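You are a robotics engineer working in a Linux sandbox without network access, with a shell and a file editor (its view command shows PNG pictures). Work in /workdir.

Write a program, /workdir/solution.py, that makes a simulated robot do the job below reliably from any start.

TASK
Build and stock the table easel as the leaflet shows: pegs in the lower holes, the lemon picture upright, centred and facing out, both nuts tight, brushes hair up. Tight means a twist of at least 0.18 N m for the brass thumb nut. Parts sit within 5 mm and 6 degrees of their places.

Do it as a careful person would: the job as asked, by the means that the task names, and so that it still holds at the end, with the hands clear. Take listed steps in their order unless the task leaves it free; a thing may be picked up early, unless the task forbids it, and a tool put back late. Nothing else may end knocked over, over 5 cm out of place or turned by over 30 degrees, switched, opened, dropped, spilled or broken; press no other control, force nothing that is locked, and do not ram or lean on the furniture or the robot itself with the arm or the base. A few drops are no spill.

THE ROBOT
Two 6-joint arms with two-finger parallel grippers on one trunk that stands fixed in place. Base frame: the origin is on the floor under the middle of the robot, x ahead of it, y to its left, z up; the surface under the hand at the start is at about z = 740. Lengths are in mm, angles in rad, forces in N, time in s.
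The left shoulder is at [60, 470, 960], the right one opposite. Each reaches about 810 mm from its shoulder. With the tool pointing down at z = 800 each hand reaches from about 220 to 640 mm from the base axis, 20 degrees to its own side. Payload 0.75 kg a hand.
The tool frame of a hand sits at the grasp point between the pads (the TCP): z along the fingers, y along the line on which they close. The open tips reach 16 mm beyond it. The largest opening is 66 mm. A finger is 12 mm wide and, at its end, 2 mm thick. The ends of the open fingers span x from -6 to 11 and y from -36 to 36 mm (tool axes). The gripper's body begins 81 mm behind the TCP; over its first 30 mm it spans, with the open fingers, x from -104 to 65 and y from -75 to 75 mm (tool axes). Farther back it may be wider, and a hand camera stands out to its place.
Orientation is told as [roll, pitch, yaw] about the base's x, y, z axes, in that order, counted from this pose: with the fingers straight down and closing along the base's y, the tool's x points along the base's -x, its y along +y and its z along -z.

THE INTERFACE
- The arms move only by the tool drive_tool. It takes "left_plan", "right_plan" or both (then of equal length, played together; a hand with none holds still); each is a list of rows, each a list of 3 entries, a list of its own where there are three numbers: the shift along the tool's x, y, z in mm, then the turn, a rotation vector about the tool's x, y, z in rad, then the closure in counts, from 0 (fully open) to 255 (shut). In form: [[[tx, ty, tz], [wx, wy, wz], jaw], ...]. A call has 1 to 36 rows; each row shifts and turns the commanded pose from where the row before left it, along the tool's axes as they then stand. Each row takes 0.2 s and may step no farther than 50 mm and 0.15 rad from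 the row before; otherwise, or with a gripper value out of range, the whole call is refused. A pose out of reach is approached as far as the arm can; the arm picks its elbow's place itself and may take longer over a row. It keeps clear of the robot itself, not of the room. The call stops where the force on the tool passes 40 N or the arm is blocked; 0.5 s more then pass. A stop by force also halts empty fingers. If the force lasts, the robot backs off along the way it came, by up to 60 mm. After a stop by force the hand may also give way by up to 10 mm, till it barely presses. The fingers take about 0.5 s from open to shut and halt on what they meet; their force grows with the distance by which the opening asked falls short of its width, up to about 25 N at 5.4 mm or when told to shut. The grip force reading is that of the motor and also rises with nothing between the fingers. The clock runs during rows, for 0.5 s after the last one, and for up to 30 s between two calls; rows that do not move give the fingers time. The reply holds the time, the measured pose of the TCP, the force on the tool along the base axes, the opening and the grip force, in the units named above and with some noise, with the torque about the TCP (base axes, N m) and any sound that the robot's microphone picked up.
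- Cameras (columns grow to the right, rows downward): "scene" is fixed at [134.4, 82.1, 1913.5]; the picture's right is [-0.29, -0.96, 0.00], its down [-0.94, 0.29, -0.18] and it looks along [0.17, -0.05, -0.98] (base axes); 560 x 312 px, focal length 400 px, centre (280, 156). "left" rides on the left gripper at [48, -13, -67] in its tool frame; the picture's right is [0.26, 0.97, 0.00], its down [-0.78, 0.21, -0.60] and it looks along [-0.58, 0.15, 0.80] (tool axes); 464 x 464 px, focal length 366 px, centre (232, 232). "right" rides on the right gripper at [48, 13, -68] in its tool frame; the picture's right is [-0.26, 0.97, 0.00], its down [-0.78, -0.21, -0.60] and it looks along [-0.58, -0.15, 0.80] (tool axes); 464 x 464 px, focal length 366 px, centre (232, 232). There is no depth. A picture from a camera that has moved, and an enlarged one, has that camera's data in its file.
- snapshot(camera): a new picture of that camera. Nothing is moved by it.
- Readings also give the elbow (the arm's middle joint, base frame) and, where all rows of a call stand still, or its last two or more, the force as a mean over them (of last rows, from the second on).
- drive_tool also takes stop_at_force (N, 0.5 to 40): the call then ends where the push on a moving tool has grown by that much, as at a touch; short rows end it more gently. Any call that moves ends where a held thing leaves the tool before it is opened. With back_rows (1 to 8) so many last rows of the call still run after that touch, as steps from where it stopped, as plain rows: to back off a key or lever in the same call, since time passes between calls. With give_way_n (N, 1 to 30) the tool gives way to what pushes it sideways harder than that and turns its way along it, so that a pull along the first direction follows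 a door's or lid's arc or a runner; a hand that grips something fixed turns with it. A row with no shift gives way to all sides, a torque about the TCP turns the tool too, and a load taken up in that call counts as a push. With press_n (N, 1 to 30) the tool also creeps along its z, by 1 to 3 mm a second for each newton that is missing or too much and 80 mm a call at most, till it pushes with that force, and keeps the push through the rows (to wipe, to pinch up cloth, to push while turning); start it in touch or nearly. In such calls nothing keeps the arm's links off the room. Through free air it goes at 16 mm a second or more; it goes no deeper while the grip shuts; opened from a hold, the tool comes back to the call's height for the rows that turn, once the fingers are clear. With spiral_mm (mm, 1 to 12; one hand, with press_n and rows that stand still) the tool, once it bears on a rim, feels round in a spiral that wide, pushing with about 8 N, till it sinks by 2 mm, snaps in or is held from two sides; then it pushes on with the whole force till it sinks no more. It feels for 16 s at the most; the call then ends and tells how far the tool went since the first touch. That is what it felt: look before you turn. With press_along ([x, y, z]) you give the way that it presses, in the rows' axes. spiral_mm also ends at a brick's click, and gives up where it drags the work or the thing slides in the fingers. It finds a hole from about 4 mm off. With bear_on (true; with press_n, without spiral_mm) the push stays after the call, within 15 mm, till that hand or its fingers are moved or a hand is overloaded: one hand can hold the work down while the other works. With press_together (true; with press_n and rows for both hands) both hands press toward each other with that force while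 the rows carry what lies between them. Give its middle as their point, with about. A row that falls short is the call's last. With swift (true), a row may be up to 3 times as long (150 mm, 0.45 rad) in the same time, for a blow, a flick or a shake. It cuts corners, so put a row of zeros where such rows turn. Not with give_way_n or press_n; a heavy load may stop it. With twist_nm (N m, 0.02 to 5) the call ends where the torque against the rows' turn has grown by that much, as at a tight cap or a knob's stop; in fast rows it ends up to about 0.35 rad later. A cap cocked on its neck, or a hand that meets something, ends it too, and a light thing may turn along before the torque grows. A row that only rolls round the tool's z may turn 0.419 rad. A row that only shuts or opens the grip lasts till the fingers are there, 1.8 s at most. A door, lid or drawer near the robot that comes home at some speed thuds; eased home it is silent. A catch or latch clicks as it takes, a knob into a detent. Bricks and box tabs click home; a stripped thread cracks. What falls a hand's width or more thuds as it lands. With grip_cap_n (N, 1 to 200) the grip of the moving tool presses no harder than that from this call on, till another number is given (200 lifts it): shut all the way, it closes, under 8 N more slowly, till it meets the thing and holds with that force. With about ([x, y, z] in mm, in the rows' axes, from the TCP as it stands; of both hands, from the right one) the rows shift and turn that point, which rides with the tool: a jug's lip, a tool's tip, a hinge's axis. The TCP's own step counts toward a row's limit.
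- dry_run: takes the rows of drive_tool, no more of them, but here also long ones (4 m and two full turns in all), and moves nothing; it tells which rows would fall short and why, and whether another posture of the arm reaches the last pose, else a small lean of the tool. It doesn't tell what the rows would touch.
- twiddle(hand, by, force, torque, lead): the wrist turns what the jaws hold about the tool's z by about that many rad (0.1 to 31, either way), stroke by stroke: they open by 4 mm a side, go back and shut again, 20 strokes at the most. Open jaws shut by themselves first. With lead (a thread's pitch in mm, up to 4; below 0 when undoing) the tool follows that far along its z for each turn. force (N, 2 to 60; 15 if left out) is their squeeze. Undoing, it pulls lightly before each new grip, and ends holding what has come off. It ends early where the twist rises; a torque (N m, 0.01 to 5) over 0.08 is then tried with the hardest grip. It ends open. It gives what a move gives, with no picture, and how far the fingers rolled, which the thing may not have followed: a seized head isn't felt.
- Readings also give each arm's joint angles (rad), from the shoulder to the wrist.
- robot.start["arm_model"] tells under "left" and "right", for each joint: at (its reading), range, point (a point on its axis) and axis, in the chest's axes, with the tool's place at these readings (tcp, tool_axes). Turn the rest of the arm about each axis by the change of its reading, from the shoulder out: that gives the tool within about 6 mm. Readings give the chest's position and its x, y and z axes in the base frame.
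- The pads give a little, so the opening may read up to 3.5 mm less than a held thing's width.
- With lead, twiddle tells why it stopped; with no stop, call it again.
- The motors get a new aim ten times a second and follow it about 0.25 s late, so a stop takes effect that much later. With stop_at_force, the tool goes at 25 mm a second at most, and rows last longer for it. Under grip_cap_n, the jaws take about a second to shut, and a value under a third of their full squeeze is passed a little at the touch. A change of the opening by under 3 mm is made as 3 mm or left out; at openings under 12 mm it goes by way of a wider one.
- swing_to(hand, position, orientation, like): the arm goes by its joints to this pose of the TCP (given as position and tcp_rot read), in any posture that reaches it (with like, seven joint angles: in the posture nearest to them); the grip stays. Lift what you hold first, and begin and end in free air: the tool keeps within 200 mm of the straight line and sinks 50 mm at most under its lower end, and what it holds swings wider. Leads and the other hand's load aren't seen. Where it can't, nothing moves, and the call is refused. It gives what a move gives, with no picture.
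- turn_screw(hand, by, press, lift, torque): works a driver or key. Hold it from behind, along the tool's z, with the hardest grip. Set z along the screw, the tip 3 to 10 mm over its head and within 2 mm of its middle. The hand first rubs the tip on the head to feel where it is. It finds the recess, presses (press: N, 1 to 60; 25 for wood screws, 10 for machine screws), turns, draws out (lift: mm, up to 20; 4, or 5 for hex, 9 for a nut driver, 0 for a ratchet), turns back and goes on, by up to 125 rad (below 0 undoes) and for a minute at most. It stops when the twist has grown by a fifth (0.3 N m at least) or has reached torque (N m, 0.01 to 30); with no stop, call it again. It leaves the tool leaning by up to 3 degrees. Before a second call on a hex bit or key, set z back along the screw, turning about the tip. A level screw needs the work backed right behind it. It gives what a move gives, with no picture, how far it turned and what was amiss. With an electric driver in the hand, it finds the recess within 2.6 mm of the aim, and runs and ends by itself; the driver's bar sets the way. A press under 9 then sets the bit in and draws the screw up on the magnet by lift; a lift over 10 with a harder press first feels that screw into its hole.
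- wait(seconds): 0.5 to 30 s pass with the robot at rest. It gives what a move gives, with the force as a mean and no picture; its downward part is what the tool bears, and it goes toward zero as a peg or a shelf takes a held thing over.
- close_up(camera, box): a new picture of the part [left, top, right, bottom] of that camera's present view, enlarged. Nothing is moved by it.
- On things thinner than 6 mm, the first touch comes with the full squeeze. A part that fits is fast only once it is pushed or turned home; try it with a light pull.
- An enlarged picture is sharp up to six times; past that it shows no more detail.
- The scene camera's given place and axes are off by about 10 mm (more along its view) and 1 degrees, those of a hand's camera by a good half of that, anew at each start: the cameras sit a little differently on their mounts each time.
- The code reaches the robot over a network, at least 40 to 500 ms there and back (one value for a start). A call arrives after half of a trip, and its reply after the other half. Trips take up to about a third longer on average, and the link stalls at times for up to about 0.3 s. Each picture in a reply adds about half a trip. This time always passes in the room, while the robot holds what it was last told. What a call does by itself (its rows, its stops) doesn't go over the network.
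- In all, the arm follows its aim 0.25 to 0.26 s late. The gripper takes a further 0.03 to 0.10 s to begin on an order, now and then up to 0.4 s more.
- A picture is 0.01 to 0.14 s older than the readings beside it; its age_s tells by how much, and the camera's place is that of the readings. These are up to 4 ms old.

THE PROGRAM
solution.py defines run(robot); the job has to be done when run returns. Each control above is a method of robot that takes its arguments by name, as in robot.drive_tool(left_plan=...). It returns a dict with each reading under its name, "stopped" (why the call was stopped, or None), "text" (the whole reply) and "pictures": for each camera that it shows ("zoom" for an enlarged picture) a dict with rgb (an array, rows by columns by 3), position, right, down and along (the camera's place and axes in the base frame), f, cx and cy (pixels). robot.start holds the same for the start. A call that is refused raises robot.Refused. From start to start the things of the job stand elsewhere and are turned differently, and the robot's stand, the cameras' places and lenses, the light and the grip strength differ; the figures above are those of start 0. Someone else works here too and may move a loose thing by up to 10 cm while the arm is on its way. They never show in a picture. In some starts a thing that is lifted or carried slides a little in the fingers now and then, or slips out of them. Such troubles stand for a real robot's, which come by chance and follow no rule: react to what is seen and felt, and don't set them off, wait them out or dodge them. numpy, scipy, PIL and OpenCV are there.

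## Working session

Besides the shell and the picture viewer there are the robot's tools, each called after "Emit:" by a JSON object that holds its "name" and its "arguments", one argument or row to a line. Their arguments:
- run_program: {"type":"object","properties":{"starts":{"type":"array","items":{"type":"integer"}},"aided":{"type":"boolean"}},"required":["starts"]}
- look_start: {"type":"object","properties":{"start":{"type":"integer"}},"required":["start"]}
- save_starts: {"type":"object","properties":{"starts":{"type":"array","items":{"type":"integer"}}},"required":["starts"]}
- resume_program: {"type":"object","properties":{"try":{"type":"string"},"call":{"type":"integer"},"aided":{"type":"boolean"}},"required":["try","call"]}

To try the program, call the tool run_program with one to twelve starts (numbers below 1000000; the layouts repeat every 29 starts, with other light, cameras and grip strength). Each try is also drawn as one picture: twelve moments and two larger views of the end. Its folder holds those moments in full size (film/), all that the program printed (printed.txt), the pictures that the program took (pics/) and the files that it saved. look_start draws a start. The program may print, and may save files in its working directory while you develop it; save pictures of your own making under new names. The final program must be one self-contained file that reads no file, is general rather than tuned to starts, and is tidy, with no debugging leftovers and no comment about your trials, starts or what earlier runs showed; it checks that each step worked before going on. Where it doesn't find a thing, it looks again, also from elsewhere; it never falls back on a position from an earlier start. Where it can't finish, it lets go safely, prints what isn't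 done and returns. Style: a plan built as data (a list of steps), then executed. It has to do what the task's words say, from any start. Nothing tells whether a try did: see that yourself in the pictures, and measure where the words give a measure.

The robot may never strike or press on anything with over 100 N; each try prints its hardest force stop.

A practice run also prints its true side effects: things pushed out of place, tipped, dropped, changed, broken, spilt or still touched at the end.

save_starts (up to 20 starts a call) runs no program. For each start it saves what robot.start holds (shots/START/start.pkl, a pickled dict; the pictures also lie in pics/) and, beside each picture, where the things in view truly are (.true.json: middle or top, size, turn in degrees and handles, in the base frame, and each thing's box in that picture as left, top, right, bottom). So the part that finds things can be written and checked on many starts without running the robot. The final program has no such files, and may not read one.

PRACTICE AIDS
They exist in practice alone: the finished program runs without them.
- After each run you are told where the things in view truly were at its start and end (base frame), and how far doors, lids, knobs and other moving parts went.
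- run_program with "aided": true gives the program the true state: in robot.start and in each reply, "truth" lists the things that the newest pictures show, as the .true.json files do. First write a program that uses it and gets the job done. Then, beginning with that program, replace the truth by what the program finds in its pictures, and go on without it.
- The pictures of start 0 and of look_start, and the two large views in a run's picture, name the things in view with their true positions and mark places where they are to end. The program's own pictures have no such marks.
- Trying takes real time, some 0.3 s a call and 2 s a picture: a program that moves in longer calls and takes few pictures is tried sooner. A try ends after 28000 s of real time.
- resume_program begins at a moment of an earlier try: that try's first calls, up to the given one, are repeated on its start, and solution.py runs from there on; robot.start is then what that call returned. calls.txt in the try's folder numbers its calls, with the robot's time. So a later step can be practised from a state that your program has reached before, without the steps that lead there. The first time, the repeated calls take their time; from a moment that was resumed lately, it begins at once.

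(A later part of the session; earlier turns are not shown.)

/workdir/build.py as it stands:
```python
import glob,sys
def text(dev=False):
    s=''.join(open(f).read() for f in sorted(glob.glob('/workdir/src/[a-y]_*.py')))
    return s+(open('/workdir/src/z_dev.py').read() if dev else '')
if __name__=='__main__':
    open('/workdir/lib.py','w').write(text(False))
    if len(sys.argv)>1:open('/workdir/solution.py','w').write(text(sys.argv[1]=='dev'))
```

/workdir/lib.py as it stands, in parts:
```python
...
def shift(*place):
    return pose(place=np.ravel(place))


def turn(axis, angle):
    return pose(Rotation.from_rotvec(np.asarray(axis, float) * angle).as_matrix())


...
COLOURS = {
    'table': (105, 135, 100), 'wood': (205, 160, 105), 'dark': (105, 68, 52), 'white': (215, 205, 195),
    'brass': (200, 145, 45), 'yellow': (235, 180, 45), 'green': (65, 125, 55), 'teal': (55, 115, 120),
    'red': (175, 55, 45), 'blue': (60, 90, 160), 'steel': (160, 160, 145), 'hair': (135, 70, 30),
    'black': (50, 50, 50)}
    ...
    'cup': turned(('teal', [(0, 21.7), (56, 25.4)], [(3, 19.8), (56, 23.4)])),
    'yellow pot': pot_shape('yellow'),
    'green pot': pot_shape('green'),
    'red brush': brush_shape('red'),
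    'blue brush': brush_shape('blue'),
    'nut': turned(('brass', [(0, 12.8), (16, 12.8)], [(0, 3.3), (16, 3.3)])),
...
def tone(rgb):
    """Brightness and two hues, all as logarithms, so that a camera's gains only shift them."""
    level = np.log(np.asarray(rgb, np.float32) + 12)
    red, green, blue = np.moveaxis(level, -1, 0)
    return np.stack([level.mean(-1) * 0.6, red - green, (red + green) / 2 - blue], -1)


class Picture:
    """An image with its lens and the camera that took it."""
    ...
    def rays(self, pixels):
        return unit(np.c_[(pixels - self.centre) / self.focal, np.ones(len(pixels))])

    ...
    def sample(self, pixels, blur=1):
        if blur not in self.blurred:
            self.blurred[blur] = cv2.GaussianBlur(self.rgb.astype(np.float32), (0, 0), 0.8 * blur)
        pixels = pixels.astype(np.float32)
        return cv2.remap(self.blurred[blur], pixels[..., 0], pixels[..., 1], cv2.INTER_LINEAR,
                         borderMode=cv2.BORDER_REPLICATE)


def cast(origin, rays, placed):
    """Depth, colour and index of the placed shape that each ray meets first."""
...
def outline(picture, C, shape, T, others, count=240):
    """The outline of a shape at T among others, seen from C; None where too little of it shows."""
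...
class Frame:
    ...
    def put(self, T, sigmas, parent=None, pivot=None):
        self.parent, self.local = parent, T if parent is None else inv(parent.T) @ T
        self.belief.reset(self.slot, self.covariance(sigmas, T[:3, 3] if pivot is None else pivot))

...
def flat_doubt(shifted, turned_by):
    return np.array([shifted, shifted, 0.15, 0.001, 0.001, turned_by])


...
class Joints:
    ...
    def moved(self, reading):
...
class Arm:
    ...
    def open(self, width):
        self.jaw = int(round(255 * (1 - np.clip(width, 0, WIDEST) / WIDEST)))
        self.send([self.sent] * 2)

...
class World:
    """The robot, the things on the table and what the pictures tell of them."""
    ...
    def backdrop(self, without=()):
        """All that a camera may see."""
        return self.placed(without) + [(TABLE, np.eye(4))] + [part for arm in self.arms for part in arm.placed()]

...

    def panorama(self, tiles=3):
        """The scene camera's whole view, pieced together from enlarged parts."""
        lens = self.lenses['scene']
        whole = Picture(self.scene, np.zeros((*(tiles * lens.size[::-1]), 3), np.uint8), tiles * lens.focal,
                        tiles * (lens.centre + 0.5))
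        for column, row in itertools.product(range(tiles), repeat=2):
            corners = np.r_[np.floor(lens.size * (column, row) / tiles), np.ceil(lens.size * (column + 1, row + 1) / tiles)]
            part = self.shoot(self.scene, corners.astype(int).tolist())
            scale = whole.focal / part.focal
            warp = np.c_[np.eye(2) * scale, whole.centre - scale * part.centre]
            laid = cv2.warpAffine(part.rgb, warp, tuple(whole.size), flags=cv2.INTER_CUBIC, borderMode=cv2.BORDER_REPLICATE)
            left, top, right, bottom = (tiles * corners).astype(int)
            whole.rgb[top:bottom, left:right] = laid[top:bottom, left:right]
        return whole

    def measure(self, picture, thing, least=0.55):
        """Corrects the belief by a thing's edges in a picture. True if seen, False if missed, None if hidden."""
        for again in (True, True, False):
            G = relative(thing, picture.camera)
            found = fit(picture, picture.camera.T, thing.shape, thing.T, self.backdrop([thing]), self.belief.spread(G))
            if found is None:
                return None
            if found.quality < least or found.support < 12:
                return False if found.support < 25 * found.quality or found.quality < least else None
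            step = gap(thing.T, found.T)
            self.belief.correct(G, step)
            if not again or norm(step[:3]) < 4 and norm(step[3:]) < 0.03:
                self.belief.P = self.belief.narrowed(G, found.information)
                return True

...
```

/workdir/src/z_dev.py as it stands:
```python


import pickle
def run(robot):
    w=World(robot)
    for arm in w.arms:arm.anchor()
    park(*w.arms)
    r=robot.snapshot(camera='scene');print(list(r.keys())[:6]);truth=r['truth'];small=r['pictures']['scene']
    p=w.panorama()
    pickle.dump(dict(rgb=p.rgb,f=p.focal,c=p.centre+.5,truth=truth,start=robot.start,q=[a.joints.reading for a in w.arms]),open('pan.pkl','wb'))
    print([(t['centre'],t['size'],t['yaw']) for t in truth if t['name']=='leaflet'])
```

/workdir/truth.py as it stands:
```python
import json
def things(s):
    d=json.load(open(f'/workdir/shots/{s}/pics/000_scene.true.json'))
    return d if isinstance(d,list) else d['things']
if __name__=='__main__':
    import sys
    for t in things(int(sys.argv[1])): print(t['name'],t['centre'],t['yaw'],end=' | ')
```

View /workdir/v/a.png

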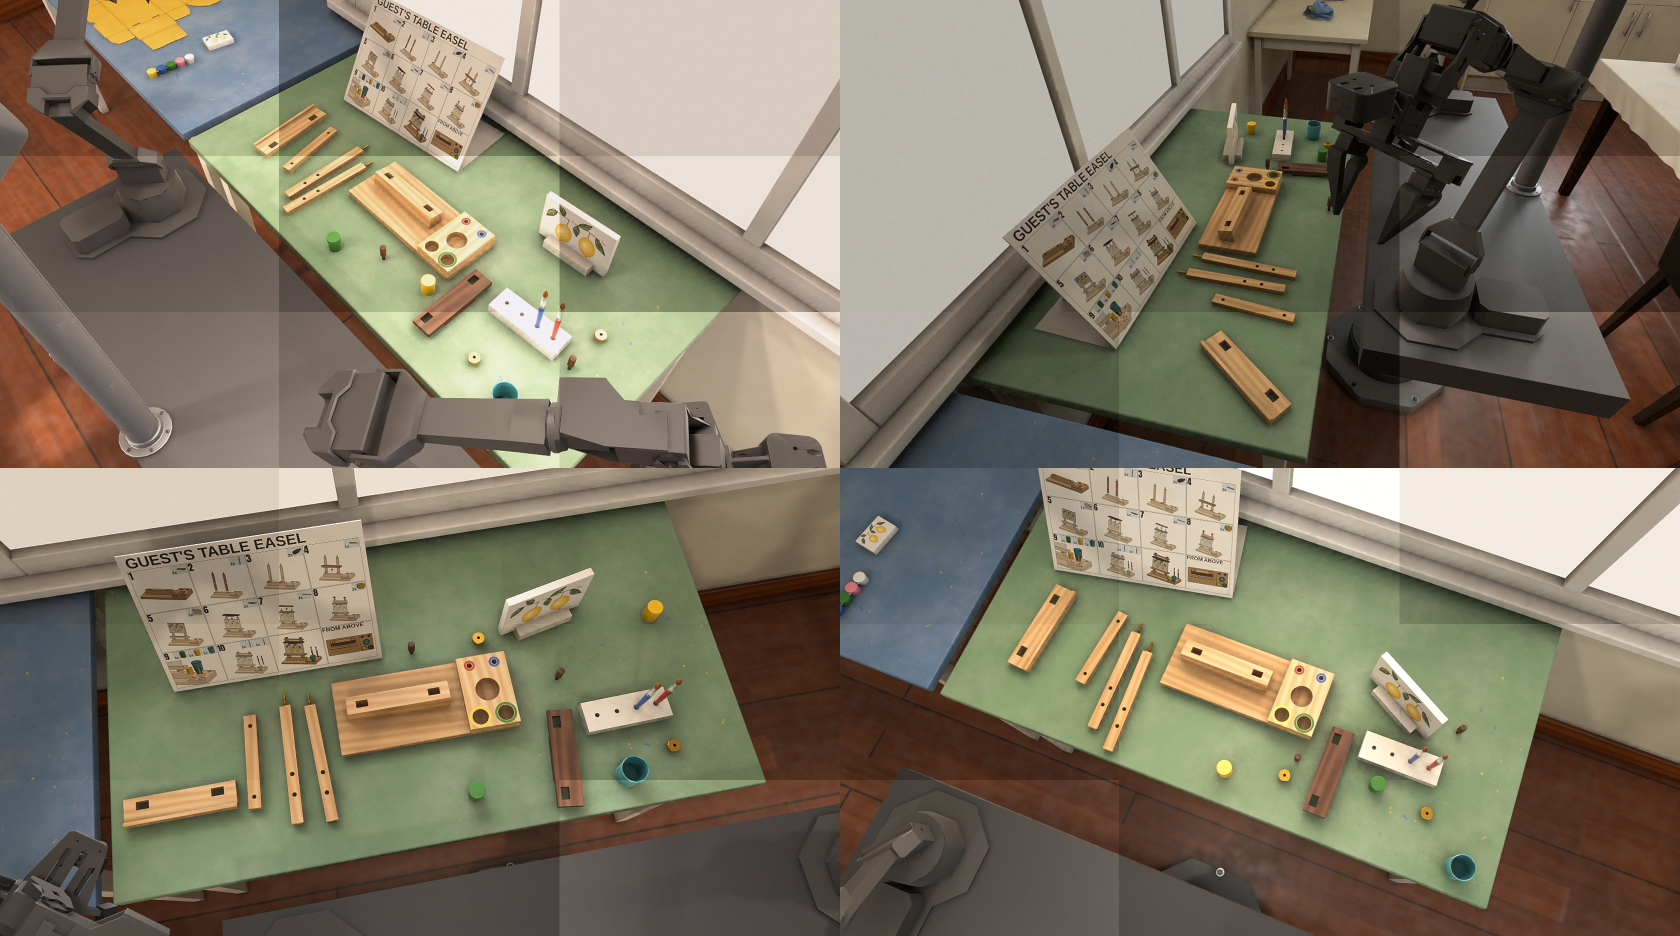

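```bash
cd /workdir; export OMP_NUM_THREADS=1; python3 - <<'E'
import re
s=open('src/f_world.py').read()
a=s.index('    def panorama(');b=s.index('    def measure(')
open('src/f_world.py','w').write(s[:a]+s[b:])
E
cat > fake.py <<'E'
import pickle,numpy as np,cv2
class Fake:
    Refused=Exception
    def __init__(s,n):
        D=pickle.load(open(f'/workdir/runs/013_start{n}/pan.pkl','rb'));s.start=dict(D['start']);s.truth=D['truth'];s.D=D;s.n=0
        for h,q in zip(('left','right'),D['q']):s.q=D['q']
        rgb=D['rgb'].astype(np.float32);ref=cv2.resize(s.start['pictures']['scene']['rgb'],rgb.shape[1::-1]).astype(np.float32)
        for i in range(3):
            for j in range(3):
                sl=np.s_[312*i:312*i+312,[0,558,1119][j]:[558,1119,1680][j]];rgb[sl]*=np.median((ref[sl].mean(2)+1)/(rgb[sl].mean(2)+1))
        s.big=np.clip(rgb,0,255).astype('uint8');s.small=cv2.resize(s.big,(560,312),interpolation=cv2.INTER_AREA)
    def snapshot(s,camera): return dict(pictures={'scene':dict(rgb=s.small,f=s.D['f']/3,cx=280,cy=156)})
    def close_up(s,camera,box):
        s.n+=1;l,t,r,b=box;return dict(pictures={'zoom':dict(rgb=np.ascontiguousarray(s.big[3*t:3*b,3*l:3*r]),f=s.D['f'],cx=840-3*l,cy=468-3*t)})
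def overlay(w,pic,scale=1,things=None):
    import lib
    im=cv2.resize(pic.rgb,None,fx=scale,fy=scale,interpolation=cv2.INTER_CUBIC)
    for t in things or w.things.values():
        if not t.found:continue
        O=lib.outline(pic,pic.camera.T,t.shape,t.T,w.backdrop([t]))
        if O is None:continue
        for x,y in((O.pixels+.5)*scale).astype(int):im[y,x]=(255,0,255)
    return im
E
cat > /tmp/leaf.py <<'E'
import sys;sys.path.insert(0,'/workdir')
from lib import *
from fake import *
from truth import things
np.set_printoptions(precision=1,suppress=True,linewidth=220)
base={3:(514,100),9:(514,150),16:(514,200),15:(614,50),2:(514,100),11:(564,50),12:(464,-50),14:(514,150)}
corn={16:[(175,690-468),(381,657-468),(115,557-468),(361,520-468)],3:[(344,99),(458,171),None,(505,58)],9:[(1117-840,348),(1196-840,224),(1003-840,238),(1133-840,127)],15:[(1053-840,575-468),(1233-840,597-468),None,None]}
cols={}
for n in base:
    R=Fake(n);w=World(R);w.surveyed=True
    for a,q in zip(w.arms,R.q):a.joints.moved(q)
    pic=Picture(w.scene,R.big,R.D['f'],(840,468));w['base'].put(shift(*base[n],740),flat_doubt(.5,.003));print(n,w.measure(pic,w['base']),end=' ')
    used=set()
    for t in things(n):
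        k={'easel upright':'upright','ledge peg':'peg','canvas ledge':'ledge','small lemon canvas':'canvas','canvas clamp':'clamp','easel head rail':'rail','teal water cup':'cup','little yellow pot':'yellow pot','little green pot':'green pot','short red brush':'red brush','short blue brush':'blue brush','brass thumb nut':'nut','peg holder':'rack'}.get(t['name'])
        if not k:continue
        th=[x for x in w.things.values() if x.kind==k and not x.found][0]
        T=shift(t['centre'])@turn(Z,np.radians(t['yaw']+90))@(turn(Y,np.pi/2) if k=='upright' else np.eye(4))@shift(-th.shape.middle)
        th.put(T,flat_doubt(.5,.008),pivot=t['centre'])
    print([t.name for t in w.things.values() if t.found and not w.measure(pic,t)])
    C=w.scene.T
    if n in corn:
        for uv,z in zip(corn[n],(740,740,1006,1006)):
            if uv:d=C[:3,:3]@pic.rays(np.array([uv])*2.)[0];print('   ',C[:3,3]+d*(z-C[2,3])/d[2]-[*base[n],0],end='')
        print()
    uv=np.mgrid[0:1680:3,0:936:3].reshape(2,-1).T+0.;d,col,who=cast(C[:3,3],pic.rays(uv)@C[:3,:3].T,w.backdrop());P=C[:3,3]+d[:,None]*(pic.rays(uv)@C[:3,:3].T)
    tn=tone(pic.sample(uv[:,None])[:,0]);ct=col/col.sum(1,keepdims=True);tab=None
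    for k,c in COLOURS.items():
        m=np.abs(ct-np.array(c)/sum(c)).max(1)<1e-4
        if k=='table':m&=(P[:,0]>350)&(P[:,0]<650)&(abs(P[:,1]-base[n][1])<500);tab=np.median(tn[m],0);cols.setdefault('raw',[]).append(tab)
        if m.sum()>3:cols.setdefault(k,[]).append(np.r_[np.median(tn[m],0)-tab,(np.percentile(tn[m],80,0)-np.percentile(tn[m],20,0))/1.7])
np.set_printoptions(precision=2)
for k,v in cols.items():print(k,np.mean(v,0),np.std(v,0)[:3],tone(COLOURS.get(k,(0,0,0)))-tone(COLOURS['table']))
E
python3 build.py; python3 /tmp/leaf.py
```

```text
3 True ['cup', 'red brush', 'nut 1', 'nut 2']
    [140.3 471.5 740. ]    [181.1  53.2 740. ]    [ 326.2   62.8 1006. ]Traceback (most recent call last):
  File "/tmp/leaf.py", line 27, in <module>
    tn=tone(pic.sample(uv[:,None])[:,0]);ct=col/col.sum(1,keepdims=True);tab=None
            ~~~~~~~~~~^^^^^^^^^^^^
  File "/workdir/lib.py", line 368, in sample
    return cv2.remap(self.blurred[blur], pixels[..., 0], pixels[..., 1], cv2.INTER_LINEAR,
           ~~~~~~~~~^^^^^^^^^^^^^^^^^^^^^^^^^^^^^^^^^^^^^^^^^^^^^^^^^^^^^^^^^^^^^^^^^^^^^^
                     borderMode=cv2.BORDER_REPLICATE)
                     ^^^^^^^^^^^^^^^^^^^^^^^^^^^^^^^^
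cv2.error: OpenCV(4.12.0) /io/opencv/modules/imgproc/src/imgwarp.cpp:1713: error: (-215:Assertion failed) dst.cols < SHRT_MAX && dst.rows < SHRT_MAX && src.cols < SHRT_MAX && src.rows < SHRT_MAX in function 'remap'
```

```bash
cd /workdir; ls; ls src; wc -l src/*
```

```text
__pycache__
build.py
caldata.pkl
caldata2.pkl
calfit.py
calfit2.py
calfit3.py
calposes.pkl
dev.py
errfit.py
fake.py
fingfit.py
fric.py
geo_fit.pkl
geofit.py
getcal.py
kin.py
lib.py
mont.py
offs.pkl
parts.py
pics
runs
shots
solution.py
src
start0
t_cal.py
truth.py
v
vis.py
a_geometry.py
b_shapes.py
c_vision.py
d_belief.py
e_arm.py
f_world.py
z_dev.py
  162 src/a_geometry.py
  173 src/b_shapes.py
  194 src/c_vision.py
  130 src/d_belief.py
  148 src/e_arm.py
  173 src/f_world.py
   11 src/z_dev.py
  991 total
```

```bash
cd /workdir; cat src/a_geometry.py src/b_shapes.py
```

```text
"""Builds and stocks the table easel with two arms.

Every thing has a solid model. One Kalman filter holds the poses of the things and of the cameras together
with the errors of the joints, and is fed by fitting the models' edges to pictures. Grasps and paths are
chosen against these models, and the steps of PLAN are then carried out and checked one after the other.
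Lengths are in mm, angles in rad; poses are 4 x 4 matrices.
"""
import itertools
from dataclasses import dataclass

import cv2
import numpy as np
from scipy.ndimage import gaussian_filter1d
from scipy.sparse.csgraph import dijkstra
from scipy.spatial import ConvexHull
from scipy.spatial.transform import Rotation

# ---------------------------------------------------------------- poses

X, Y, Z = np.eye(3)
DOWN = np.diag([-1.0, 1.0, -1.0])
TABLE_Z = 740.0


class Trouble(Exception):
    """A step did not go as it should."""


def norm(v):
    return np.linalg.norm(v, axis=-1)


def unit(v):
    return np.asarray(v, float) / norm(v)[..., None]


def pose(rot=np.eye(3), place=(0, 0, 0)):
    T = np.eye(4)
    T[:3, :3], T[:3, 3] = rot, place
    return T


def shift(*place):
    return pose(place=np.ravel(place))


def turn(axis, angle):
    return pose(Rotation.from_rotvec(np.asarray(axis, float) * angle).as_matrix())


def turn_about(point, axis, angle):
    return shift(point) @ turn(axis, angle) @ shift(-np.asarray(point))


def inv(T):
    return pose(T[:3, :3].T, -T[:3, :3].T @ T[:3, 3])


def move(T, points):
    return np.asarray(points, float) @ T[:3, :3].T + T[:3, 3]


def nudge(T, step):
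    """T after a shift and a turn along its own axes."""
    return T @ pose(Rotation.from_rotvec(step[3:]).as_matrix(), step[:3])


def gap(A, B):
    """The step that nudges A onto B."""
    D = inv(A) @ B
    return np.r_[D[:3, 3], Rotation.from_matrix(D[:3, :3]).as_rotvec()]


def between(A, B, spacing=8.0):
    """Poses on the straight way from A to B, both included."""
    step = gap(A, B)
    count = int(max(norm(step[:3]), 150 * norm(step[3:])) / spacing) + 2
    return np.array([nudge(A, step * s) for s in np.linspace(0, 1, count)])


def adjoint(T):
    R = T[:3, :3]
    return np.block([[R, np.cross(T[:3, 3], R.T).T], [np.zeros((3, 3)), R]])


def angle_between(a, b):
    return np.arctan2(norm(np.cross(a, b)), np.sum(a * b, -1))


def swing(a, b):
    """The least turn that takes direction a to direction b."""
    axis = np.cross(a, b)
    if norm(axis) < 1e-9:
        axis = np.cross(a, X if abs(unit(a)[0]) < 0.9 else Y)
    return turn(unit(axis), angle_between(a, b))


def heading(v):
    return np.arctan2(v[1], v[0])


# ---------------------------------------------------------------- kinematics

SIDES = {'left': 1.0, 'right': -1.0}
UPPER_ARM, FOREARM, HAND = np.array([59.55, 0.0, 300.0]), 300.0, 199.8
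JOINT_LOW = np.array([-1.5, -1.3, 0.42, -2.95, 0.22, -2.95])
JOINT_HIGH = np.array([1.9, 1.15, 2.85, 2.95, 1.85, 2.95])


def shoulder(side):
    return np.array([60.0, 470.0 * side, 960.0])


def hinge(axis, angle):
    """Stacked turns about the y (1) or z (2) axis."""
    i, j = (axis + 1) % 3, (axis + 2) % 3
    T = np.broadcast_to(np.eye(4), np.shape(angle) + (4, 4)).copy()
    T[..., i, i] = T[..., j, j] = np.cos(angle)
    T[..., j, i] = np.sin(angle)
    T[..., i, j] = -T[..., j, i]
    return T


def chain(side, q):
    """The frames of the six joints and of the tool, for one posture or a stack of them."""
    frames = [shift(shoulder(side)) @ hinge(2, -side * q[..., 0])]
    frames.append(frames[-1] @ hinge(1, q[..., 1]))
    frames.append(frames[-1] @ shift(UPPER_ARM) @ hinge(1, q[..., 2]))
    frames.append(frames[-1] @ shift(0, 0, FOREARM) @ hinge(2, -side * q[..., 3]))
    frames.append(frames[-1] @ hinge(1, q[..., 4]))
    frames.append(frames[-1] @ hinge(2, -side * q[..., 5]))
    return frames + [frames[-1] @ shift(0, 0, HAND)]


def forward(side, q):
    return chain(side, q)[-1]


def screws(side, q):
    """The tool's twist in the base frame for each joint's turn."""
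    frames = chain(side, q)[:6]
    axes = np.array([F[:3, 1] if j in (1, 2, 4) else -side * F[:3, 2] for j, F in enumerate(frames)])
    return np.c_[np.cross([F[:3, 3] for F in frames], axes), axes].T


def inverse(side, T):
    """Joint angles for a tool pose or a stack of them; NaN where it is out of reach."""
    wrist = T[..., :3, 3] - HAND * T[..., :3, 2] - shoulder(side)
    waist = np.arctan2(wrist[..., 1], wrist[..., 0])
    length, crook = norm(UPPER_ARM), np.arctan2(UPPER_ARM[0], UPPER_ARM[2])
    cosine = (norm(wrist) ** 2 - length ** 2 - FOREARM ** 2) / (2 * length * FOREARM)
    bend = np.arccos(np.where(np.abs(cosine) < 1, cosine, np.nan))
    lift = np.arctan2(norm(wrist[..., :2]), wrist[..., 2])
    lift = lift - np.arctan2(FOREARM * np.sin(bend), length + FOREARM * cosine)
    M = hinge(1, -lift - bend) @ hinge(2, -waist) @ T
    return np.stack([-side * waist, lift - crook, bend + crook, -side * np.arctan2(M[..., 1, 2], M[..., 0, 2]),
                     np.arccos(np.clip(M[..., 2, 2], -1, 1)), -side * np.arctan2(M[..., 2, 1], -M[..., 2, 0])], -1)


def slack(q):
    """How far a posture is from the nearest bound of the joints; below 0 when beyond it."""
    return np.nan_to_num(np.minimum(q - JOINT_LOW, JOINT_HIGH - q).min(-1), nan=-1.0)


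# ---------------------------------------------------------------- solid models

COLOURS = {
    'table': (105, 135, 100), 'wood': (205, 160, 105), 'dark': (105, 68, 52), 'white': (215, 205, 195),
    'brass': (200, 145, 45), 'yellow': (235, 180, 45), 'green': (65, 125, 55), 'teal': (55, 115, 120),
    'red': (175, 55, 45), 'blue': (60, 90, 160), 'steel': (160, 160, 145), 'hair': (135, 70, 30),
    'black': (50, 50, 50)}


def box(xs, ys, zs):
    return np.array(list(itertools.product(xs, ys, zs)), float)


def lathe(profile, at=(0, 0), count=24):
    """Points of a turned shape from (height, radius) pairs."""
    angle = np.arange(count) * 2 * np.pi / count
    ring = np.c_[np.cos(angle), np.sin(angle)]
    return np.vstack([np.c_[at + radius * 1.005 * ring, np.full(count, z)] for z, radius in profile])


class Solid:
    """The convex hull of some points, less its holes."""

    def __init__(self, points, colour='black', holes=()):
        self.points, self.colour = np.array(points, float), colour
        self.holes = [Solid(hole) for hole in holes]
        hull = ConvexHull(self.points)
        planes, self.triangles = hull.equations, hull.simplices
        first = np.unique(np.round(planes, 4) + 0.0, axis=0, return_index=True)[1]
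        self.normals, self.offsets = planes[first, :3], planes[first, 3]
        edges = np.array([(*np.delete(corners, k), i, j) for i, corners in enumerate(hull.simplices)
                          for k, j in enumerate(hull.neighbors[i])
                          if i < j and planes[i, :3] @ planes[j, :3] < 0.99999])
        self.edges, self.faces = self.points[edges[:, :2]], planes[edges[:, 2:], :3]
        self.sharp = np.sum(self.faces[:, 0] * self.faces[:, 1], 1) < 0.6
        self.low, self.high = self.points.min(0), self.points.max(0)
        self.middle = (self.low + self.high) / 2
        self.radius = norm(self.points - self.middle).max()

    def span(self, origin, rays):
        """Where rays enter and leave the hull, and the face that they enter by."""
        slope = rays @ self.normals.T
        slope[np.abs(slope) < 1e-9] = 1e-9
        reach = -(self.normals @ origin + self.offsets) / slope
        entry = np.where(slope < 0, reach, -1e9)
        return entry.max(1), np.where(slope > 0, reach, 1e9).min(1), entry.argmax(1)

    def distance(self, points):
        """A lower bound of the points' distances from the hull; below 0 inside."""
        beyond = np.maximum(self.low - points, points - self.high)
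        outside = np.where(beyond.max(1) > 0, norm(np.maximum(beyond, 0)), -1e9)
        return np.maximum((points @ self.normals.T + self.offsets).max(1), outside)

    def skin(self, spacing):
        """Points spread over the hull."""
        patches = []
        for corners in self.points[self.triangles]:
            count = int(2 * norm(corners - np.roll(corners, 1, 0)).max() / spacing) + 1
            a, b = np.triu_indices(count + 1)
            patches.append(np.c_[a, b - a, count - b] @ corners / count)
        points = np.vstack([self.points] + patches)
        return points[np.unique(np.floor(points / spacing + 0.37), axis=0, return_index=True)[1]]


class Shape:
    """Solids that move together. Its symmetry about z is 1, 2 or, for a turned shape, 0."""

    def __init__(self, solids, symmetry=1):
        self.solids, self.symmetry, self.colour = solids, symmetry, solids[0].colour
        self.points = np.vstack([solid.points for solid in solids])
        self.low, self.high = self.points.min(0), self.points.max(0)
        self.middle = (self.low + self.high) / 2
        self.radius = norm(self.points - self.middle).max()

    def skin(self, spacing):
        return np.vstack([solid.skin(spacing) for solid in self.solids])


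PLATE_Z, TRAY_Z, BAR_Z = 18.0, 38.0, 54.0
SOCKETS = {'far': (10.0, -20.0), 'near': (10.0, 120.0)}
WELLS = {'yellow': (-52, -100), 'green': (-52, -150), 'teal': (1, -125), 'red': (55, -100), 'blue': (55, -150)}
POST_LENGTH, STUD_TOP, PEG_HOLE = 235.0, 261.0, 55.0


def base_shape():
    radii = {'yellow': 15.7, 'green': 15.7, 'teal': 23.6, 'red': 5.3, 'blue': 5.3}
    rings = {'yellow': 21.2, 'green': 21.2, 'red': 10.9, 'blue': 10.9}
    sockets = [box((x - 7.3, x + 7.3), (y - 11.3, y + 11.3), (PLATE_Z, BAR_Z)) for x, y in SOCKETS.values()]
    wells = [lathe([(PLATE_Z + 1, radii[name]), (TRAY_Z, radii[name])], at) for name, at in WELLS.items()]
    return Shape([Solid(box((-75, 75), (-175, 175), (4, PLATE_Z)), 'wood'),
                  Solid(box((-8, 28), (-50, 150), (PLATE_Z, BAR_Z)), 'wood', sockets),
                  Solid(box((-74.4, 74.4), (-174.3, -75.7), (PLATE_Z, TRAY_Z)), 'wood', wells)]
                 + [Solid(lathe([(TRAY_Z, r), (TRAY_Z + 0.1, r)], WELLS[name]), name) for name, r in rings.items()])


def upright_shape():
    wood = np.vstack([box((-7, 7), (-11, 11), (2, POST_LENGTH - 2)), box((-5, 5), (-9, 9), (0, POST_LENGTH))])
    bores = [lathe([(-7, 4.3), (7, 4.3)], (z, 0))[:, ::-1] for z in (PEG_HOLE, 95)]
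    stud = lathe([(POST_LENGTH, 2.9), (STUD_TOP, 2.9)], count=16)
    return Shape([Solid(wood, 'wood', bores), Solid(stud, 'brass')], 2)


def slots(zs):
    return [box((-8, 8), (y - 12, y + 12), zs) for y in (-70, 70)]


def turned(*pieces):
    return Shape([Solid(lathe(profile), colour, [lathe(bore) for bore in bores])
                  for colour, profile, *bores in pieces], 0)


def pot_shape(colour):
    return turned((colour, [(0, 14.8), (29, 14.8)]), (colour, [(29, 15.9), (40, 15.9)]))


def brush_shape(colour):
    return turned((colour, [(0, 2.6), (98, 5.4)]), ('steel', [(98, 5.6), (128, 4.6)]),
                  ('hair', [(128, 4.2), (135, 5), (150, 0.8)]))


SHAPES = {
    'base': base_shape(),
    'leaflet': Shape([Solid(np.vstack([box((-75, 75), (-200, 200), (0,)), box((0,), (-200, 200), (266,))]), 'white')], 2),
    'canvas': Shape([Solid(box((-8, 8), (-90, 90), (0, 130)), 'white')]),
    'holder': Shape([Solid(box((-30, 30), (-60, 60), (0, 6)), 'white')]
                    + [Solid(box(xs, (-60, 60), (6, 24)), 'white') for xs in ((-30, -8.7), (8.7, 30))], 2),
    'rack': Shape([Solid(box((-30, 30), (-85, 85), (0, 24)), 'white',
                         [lathe([(4, 4), (24, 4)], (0, y)) for y in (-60, -20, 20, 60)])], 2),
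    'ledge': Shape([Solid(box((-36, 16), (-105, 105), (0, 14)), 'wood', slots((0, 14))),
                    Solid(box((-36, -29.3), (-105, 105), (14, 21)), 'wood')]),
    'upright': upright_shape(),
    'rail': Shape([Solid(box((-12, 12), (-92, 92), (0, 14)), 'wood',
                         [lathe([(0, 3.75), (14, 3.75)], (0, y)) for y in (-70, 70)])], 2),
    'clamp': Shape([Solid(box((-33, 16), (-95, 95), (8.5, 20)), 'dark', slots((8.5, 20)))]
                   + [Solid(box(xs, (-45, 45), (0, 8.5)), 'dark') for xs in ((-33, -27.5), (10, 16))]),
    'cup': turned(('teal', [(0, 21.7), (56, 25.4)], [(3, 19.8), (56, 23.4)])),
    'yellow pot': pot_shape('yellow'),
    'green pot': pot_shape('green'),
    'red brush': brush_shape('red'),
    'blue brush': brush_shape('blue'),
    'nut': turned(('brass', [(0, 12.8), (16, 12.8)], [(0, 3.3), (16, 3.3)])),
    'peg': turned(('dark', [(16, 7), (46, 7)]), ('dark', [(0, 3.9), (16, 3.9)])),
}
TABLE = Shape([Solid(box((200, 1100), (-900, 900), (TABLE_Z - 30, TABLE_Z)), 'table')])

PAD = np.array([3.7, 0.0, 8.0])
WIDEST = 66.0
FINGER_TIP = np.array([(x, y, 16) for x in (-1.5, 9) for y in (0, 1.5)]
                      + [(x, y, -10) for x in (-12, 16.5) for y in (2.5, 13)], float)
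FINGER_ROOT = np.vstack([FINGER_TIP[4:], box((-24, 27), (5.5, 26), (-42,)), box((-31, 33), (7, 28), (-56,)),
                         box((-22, 25), (8, 28), (-78,))])
MOUNT = np.array([(x, y, z) for y in (-23, 23)
                  for x, z in ((-108, -97), (-118, -120), (-75, -143), (-40, -139), (-40, -113), (-62, -111))], float)


def hand_pieces(side):
    """The hulls of a gripper without its fingers, in the tool frame."""
    return [box((-23, 24), (-77, 77), (-105, -76)), box((20, 62), (-30 * side, 0), (-98, -74)),
            box((-42, 14), (-23, 23), (-140, -88)), MOUNT, box((-32, 32), (-32, 32), (-225, -140))]


def swollen(points, by):
    return (points[:, None] + by * np.vstack([np.eye(3), -np.eye(3)])).reshape(-1, 3)


FINGERS = {sign: Shape([Solid(swollen(piece, 1.2) * (1, sign, 1)) for piece in (FINGER_TIP, FINGER_ROOT)])
           for sign in (1, -1)}
HANDS = {side: Shape([Solid(piece) for piece in hand_pieces(side)]) for side in SIDES.values()}
UPPER_LINK = Shape([Solid(box((-35, 35), (-50, 50), (-50, 335))), Solid(box((0, 95), (-50, 50), (265, 335))),
                    Solid(box((-70, 70), (-70, 70), (-70, 50)))])
LOWER_LINK = Shape([Solid(box((-32, 32), (-42, 42), (-30, FOREARM)))])
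```

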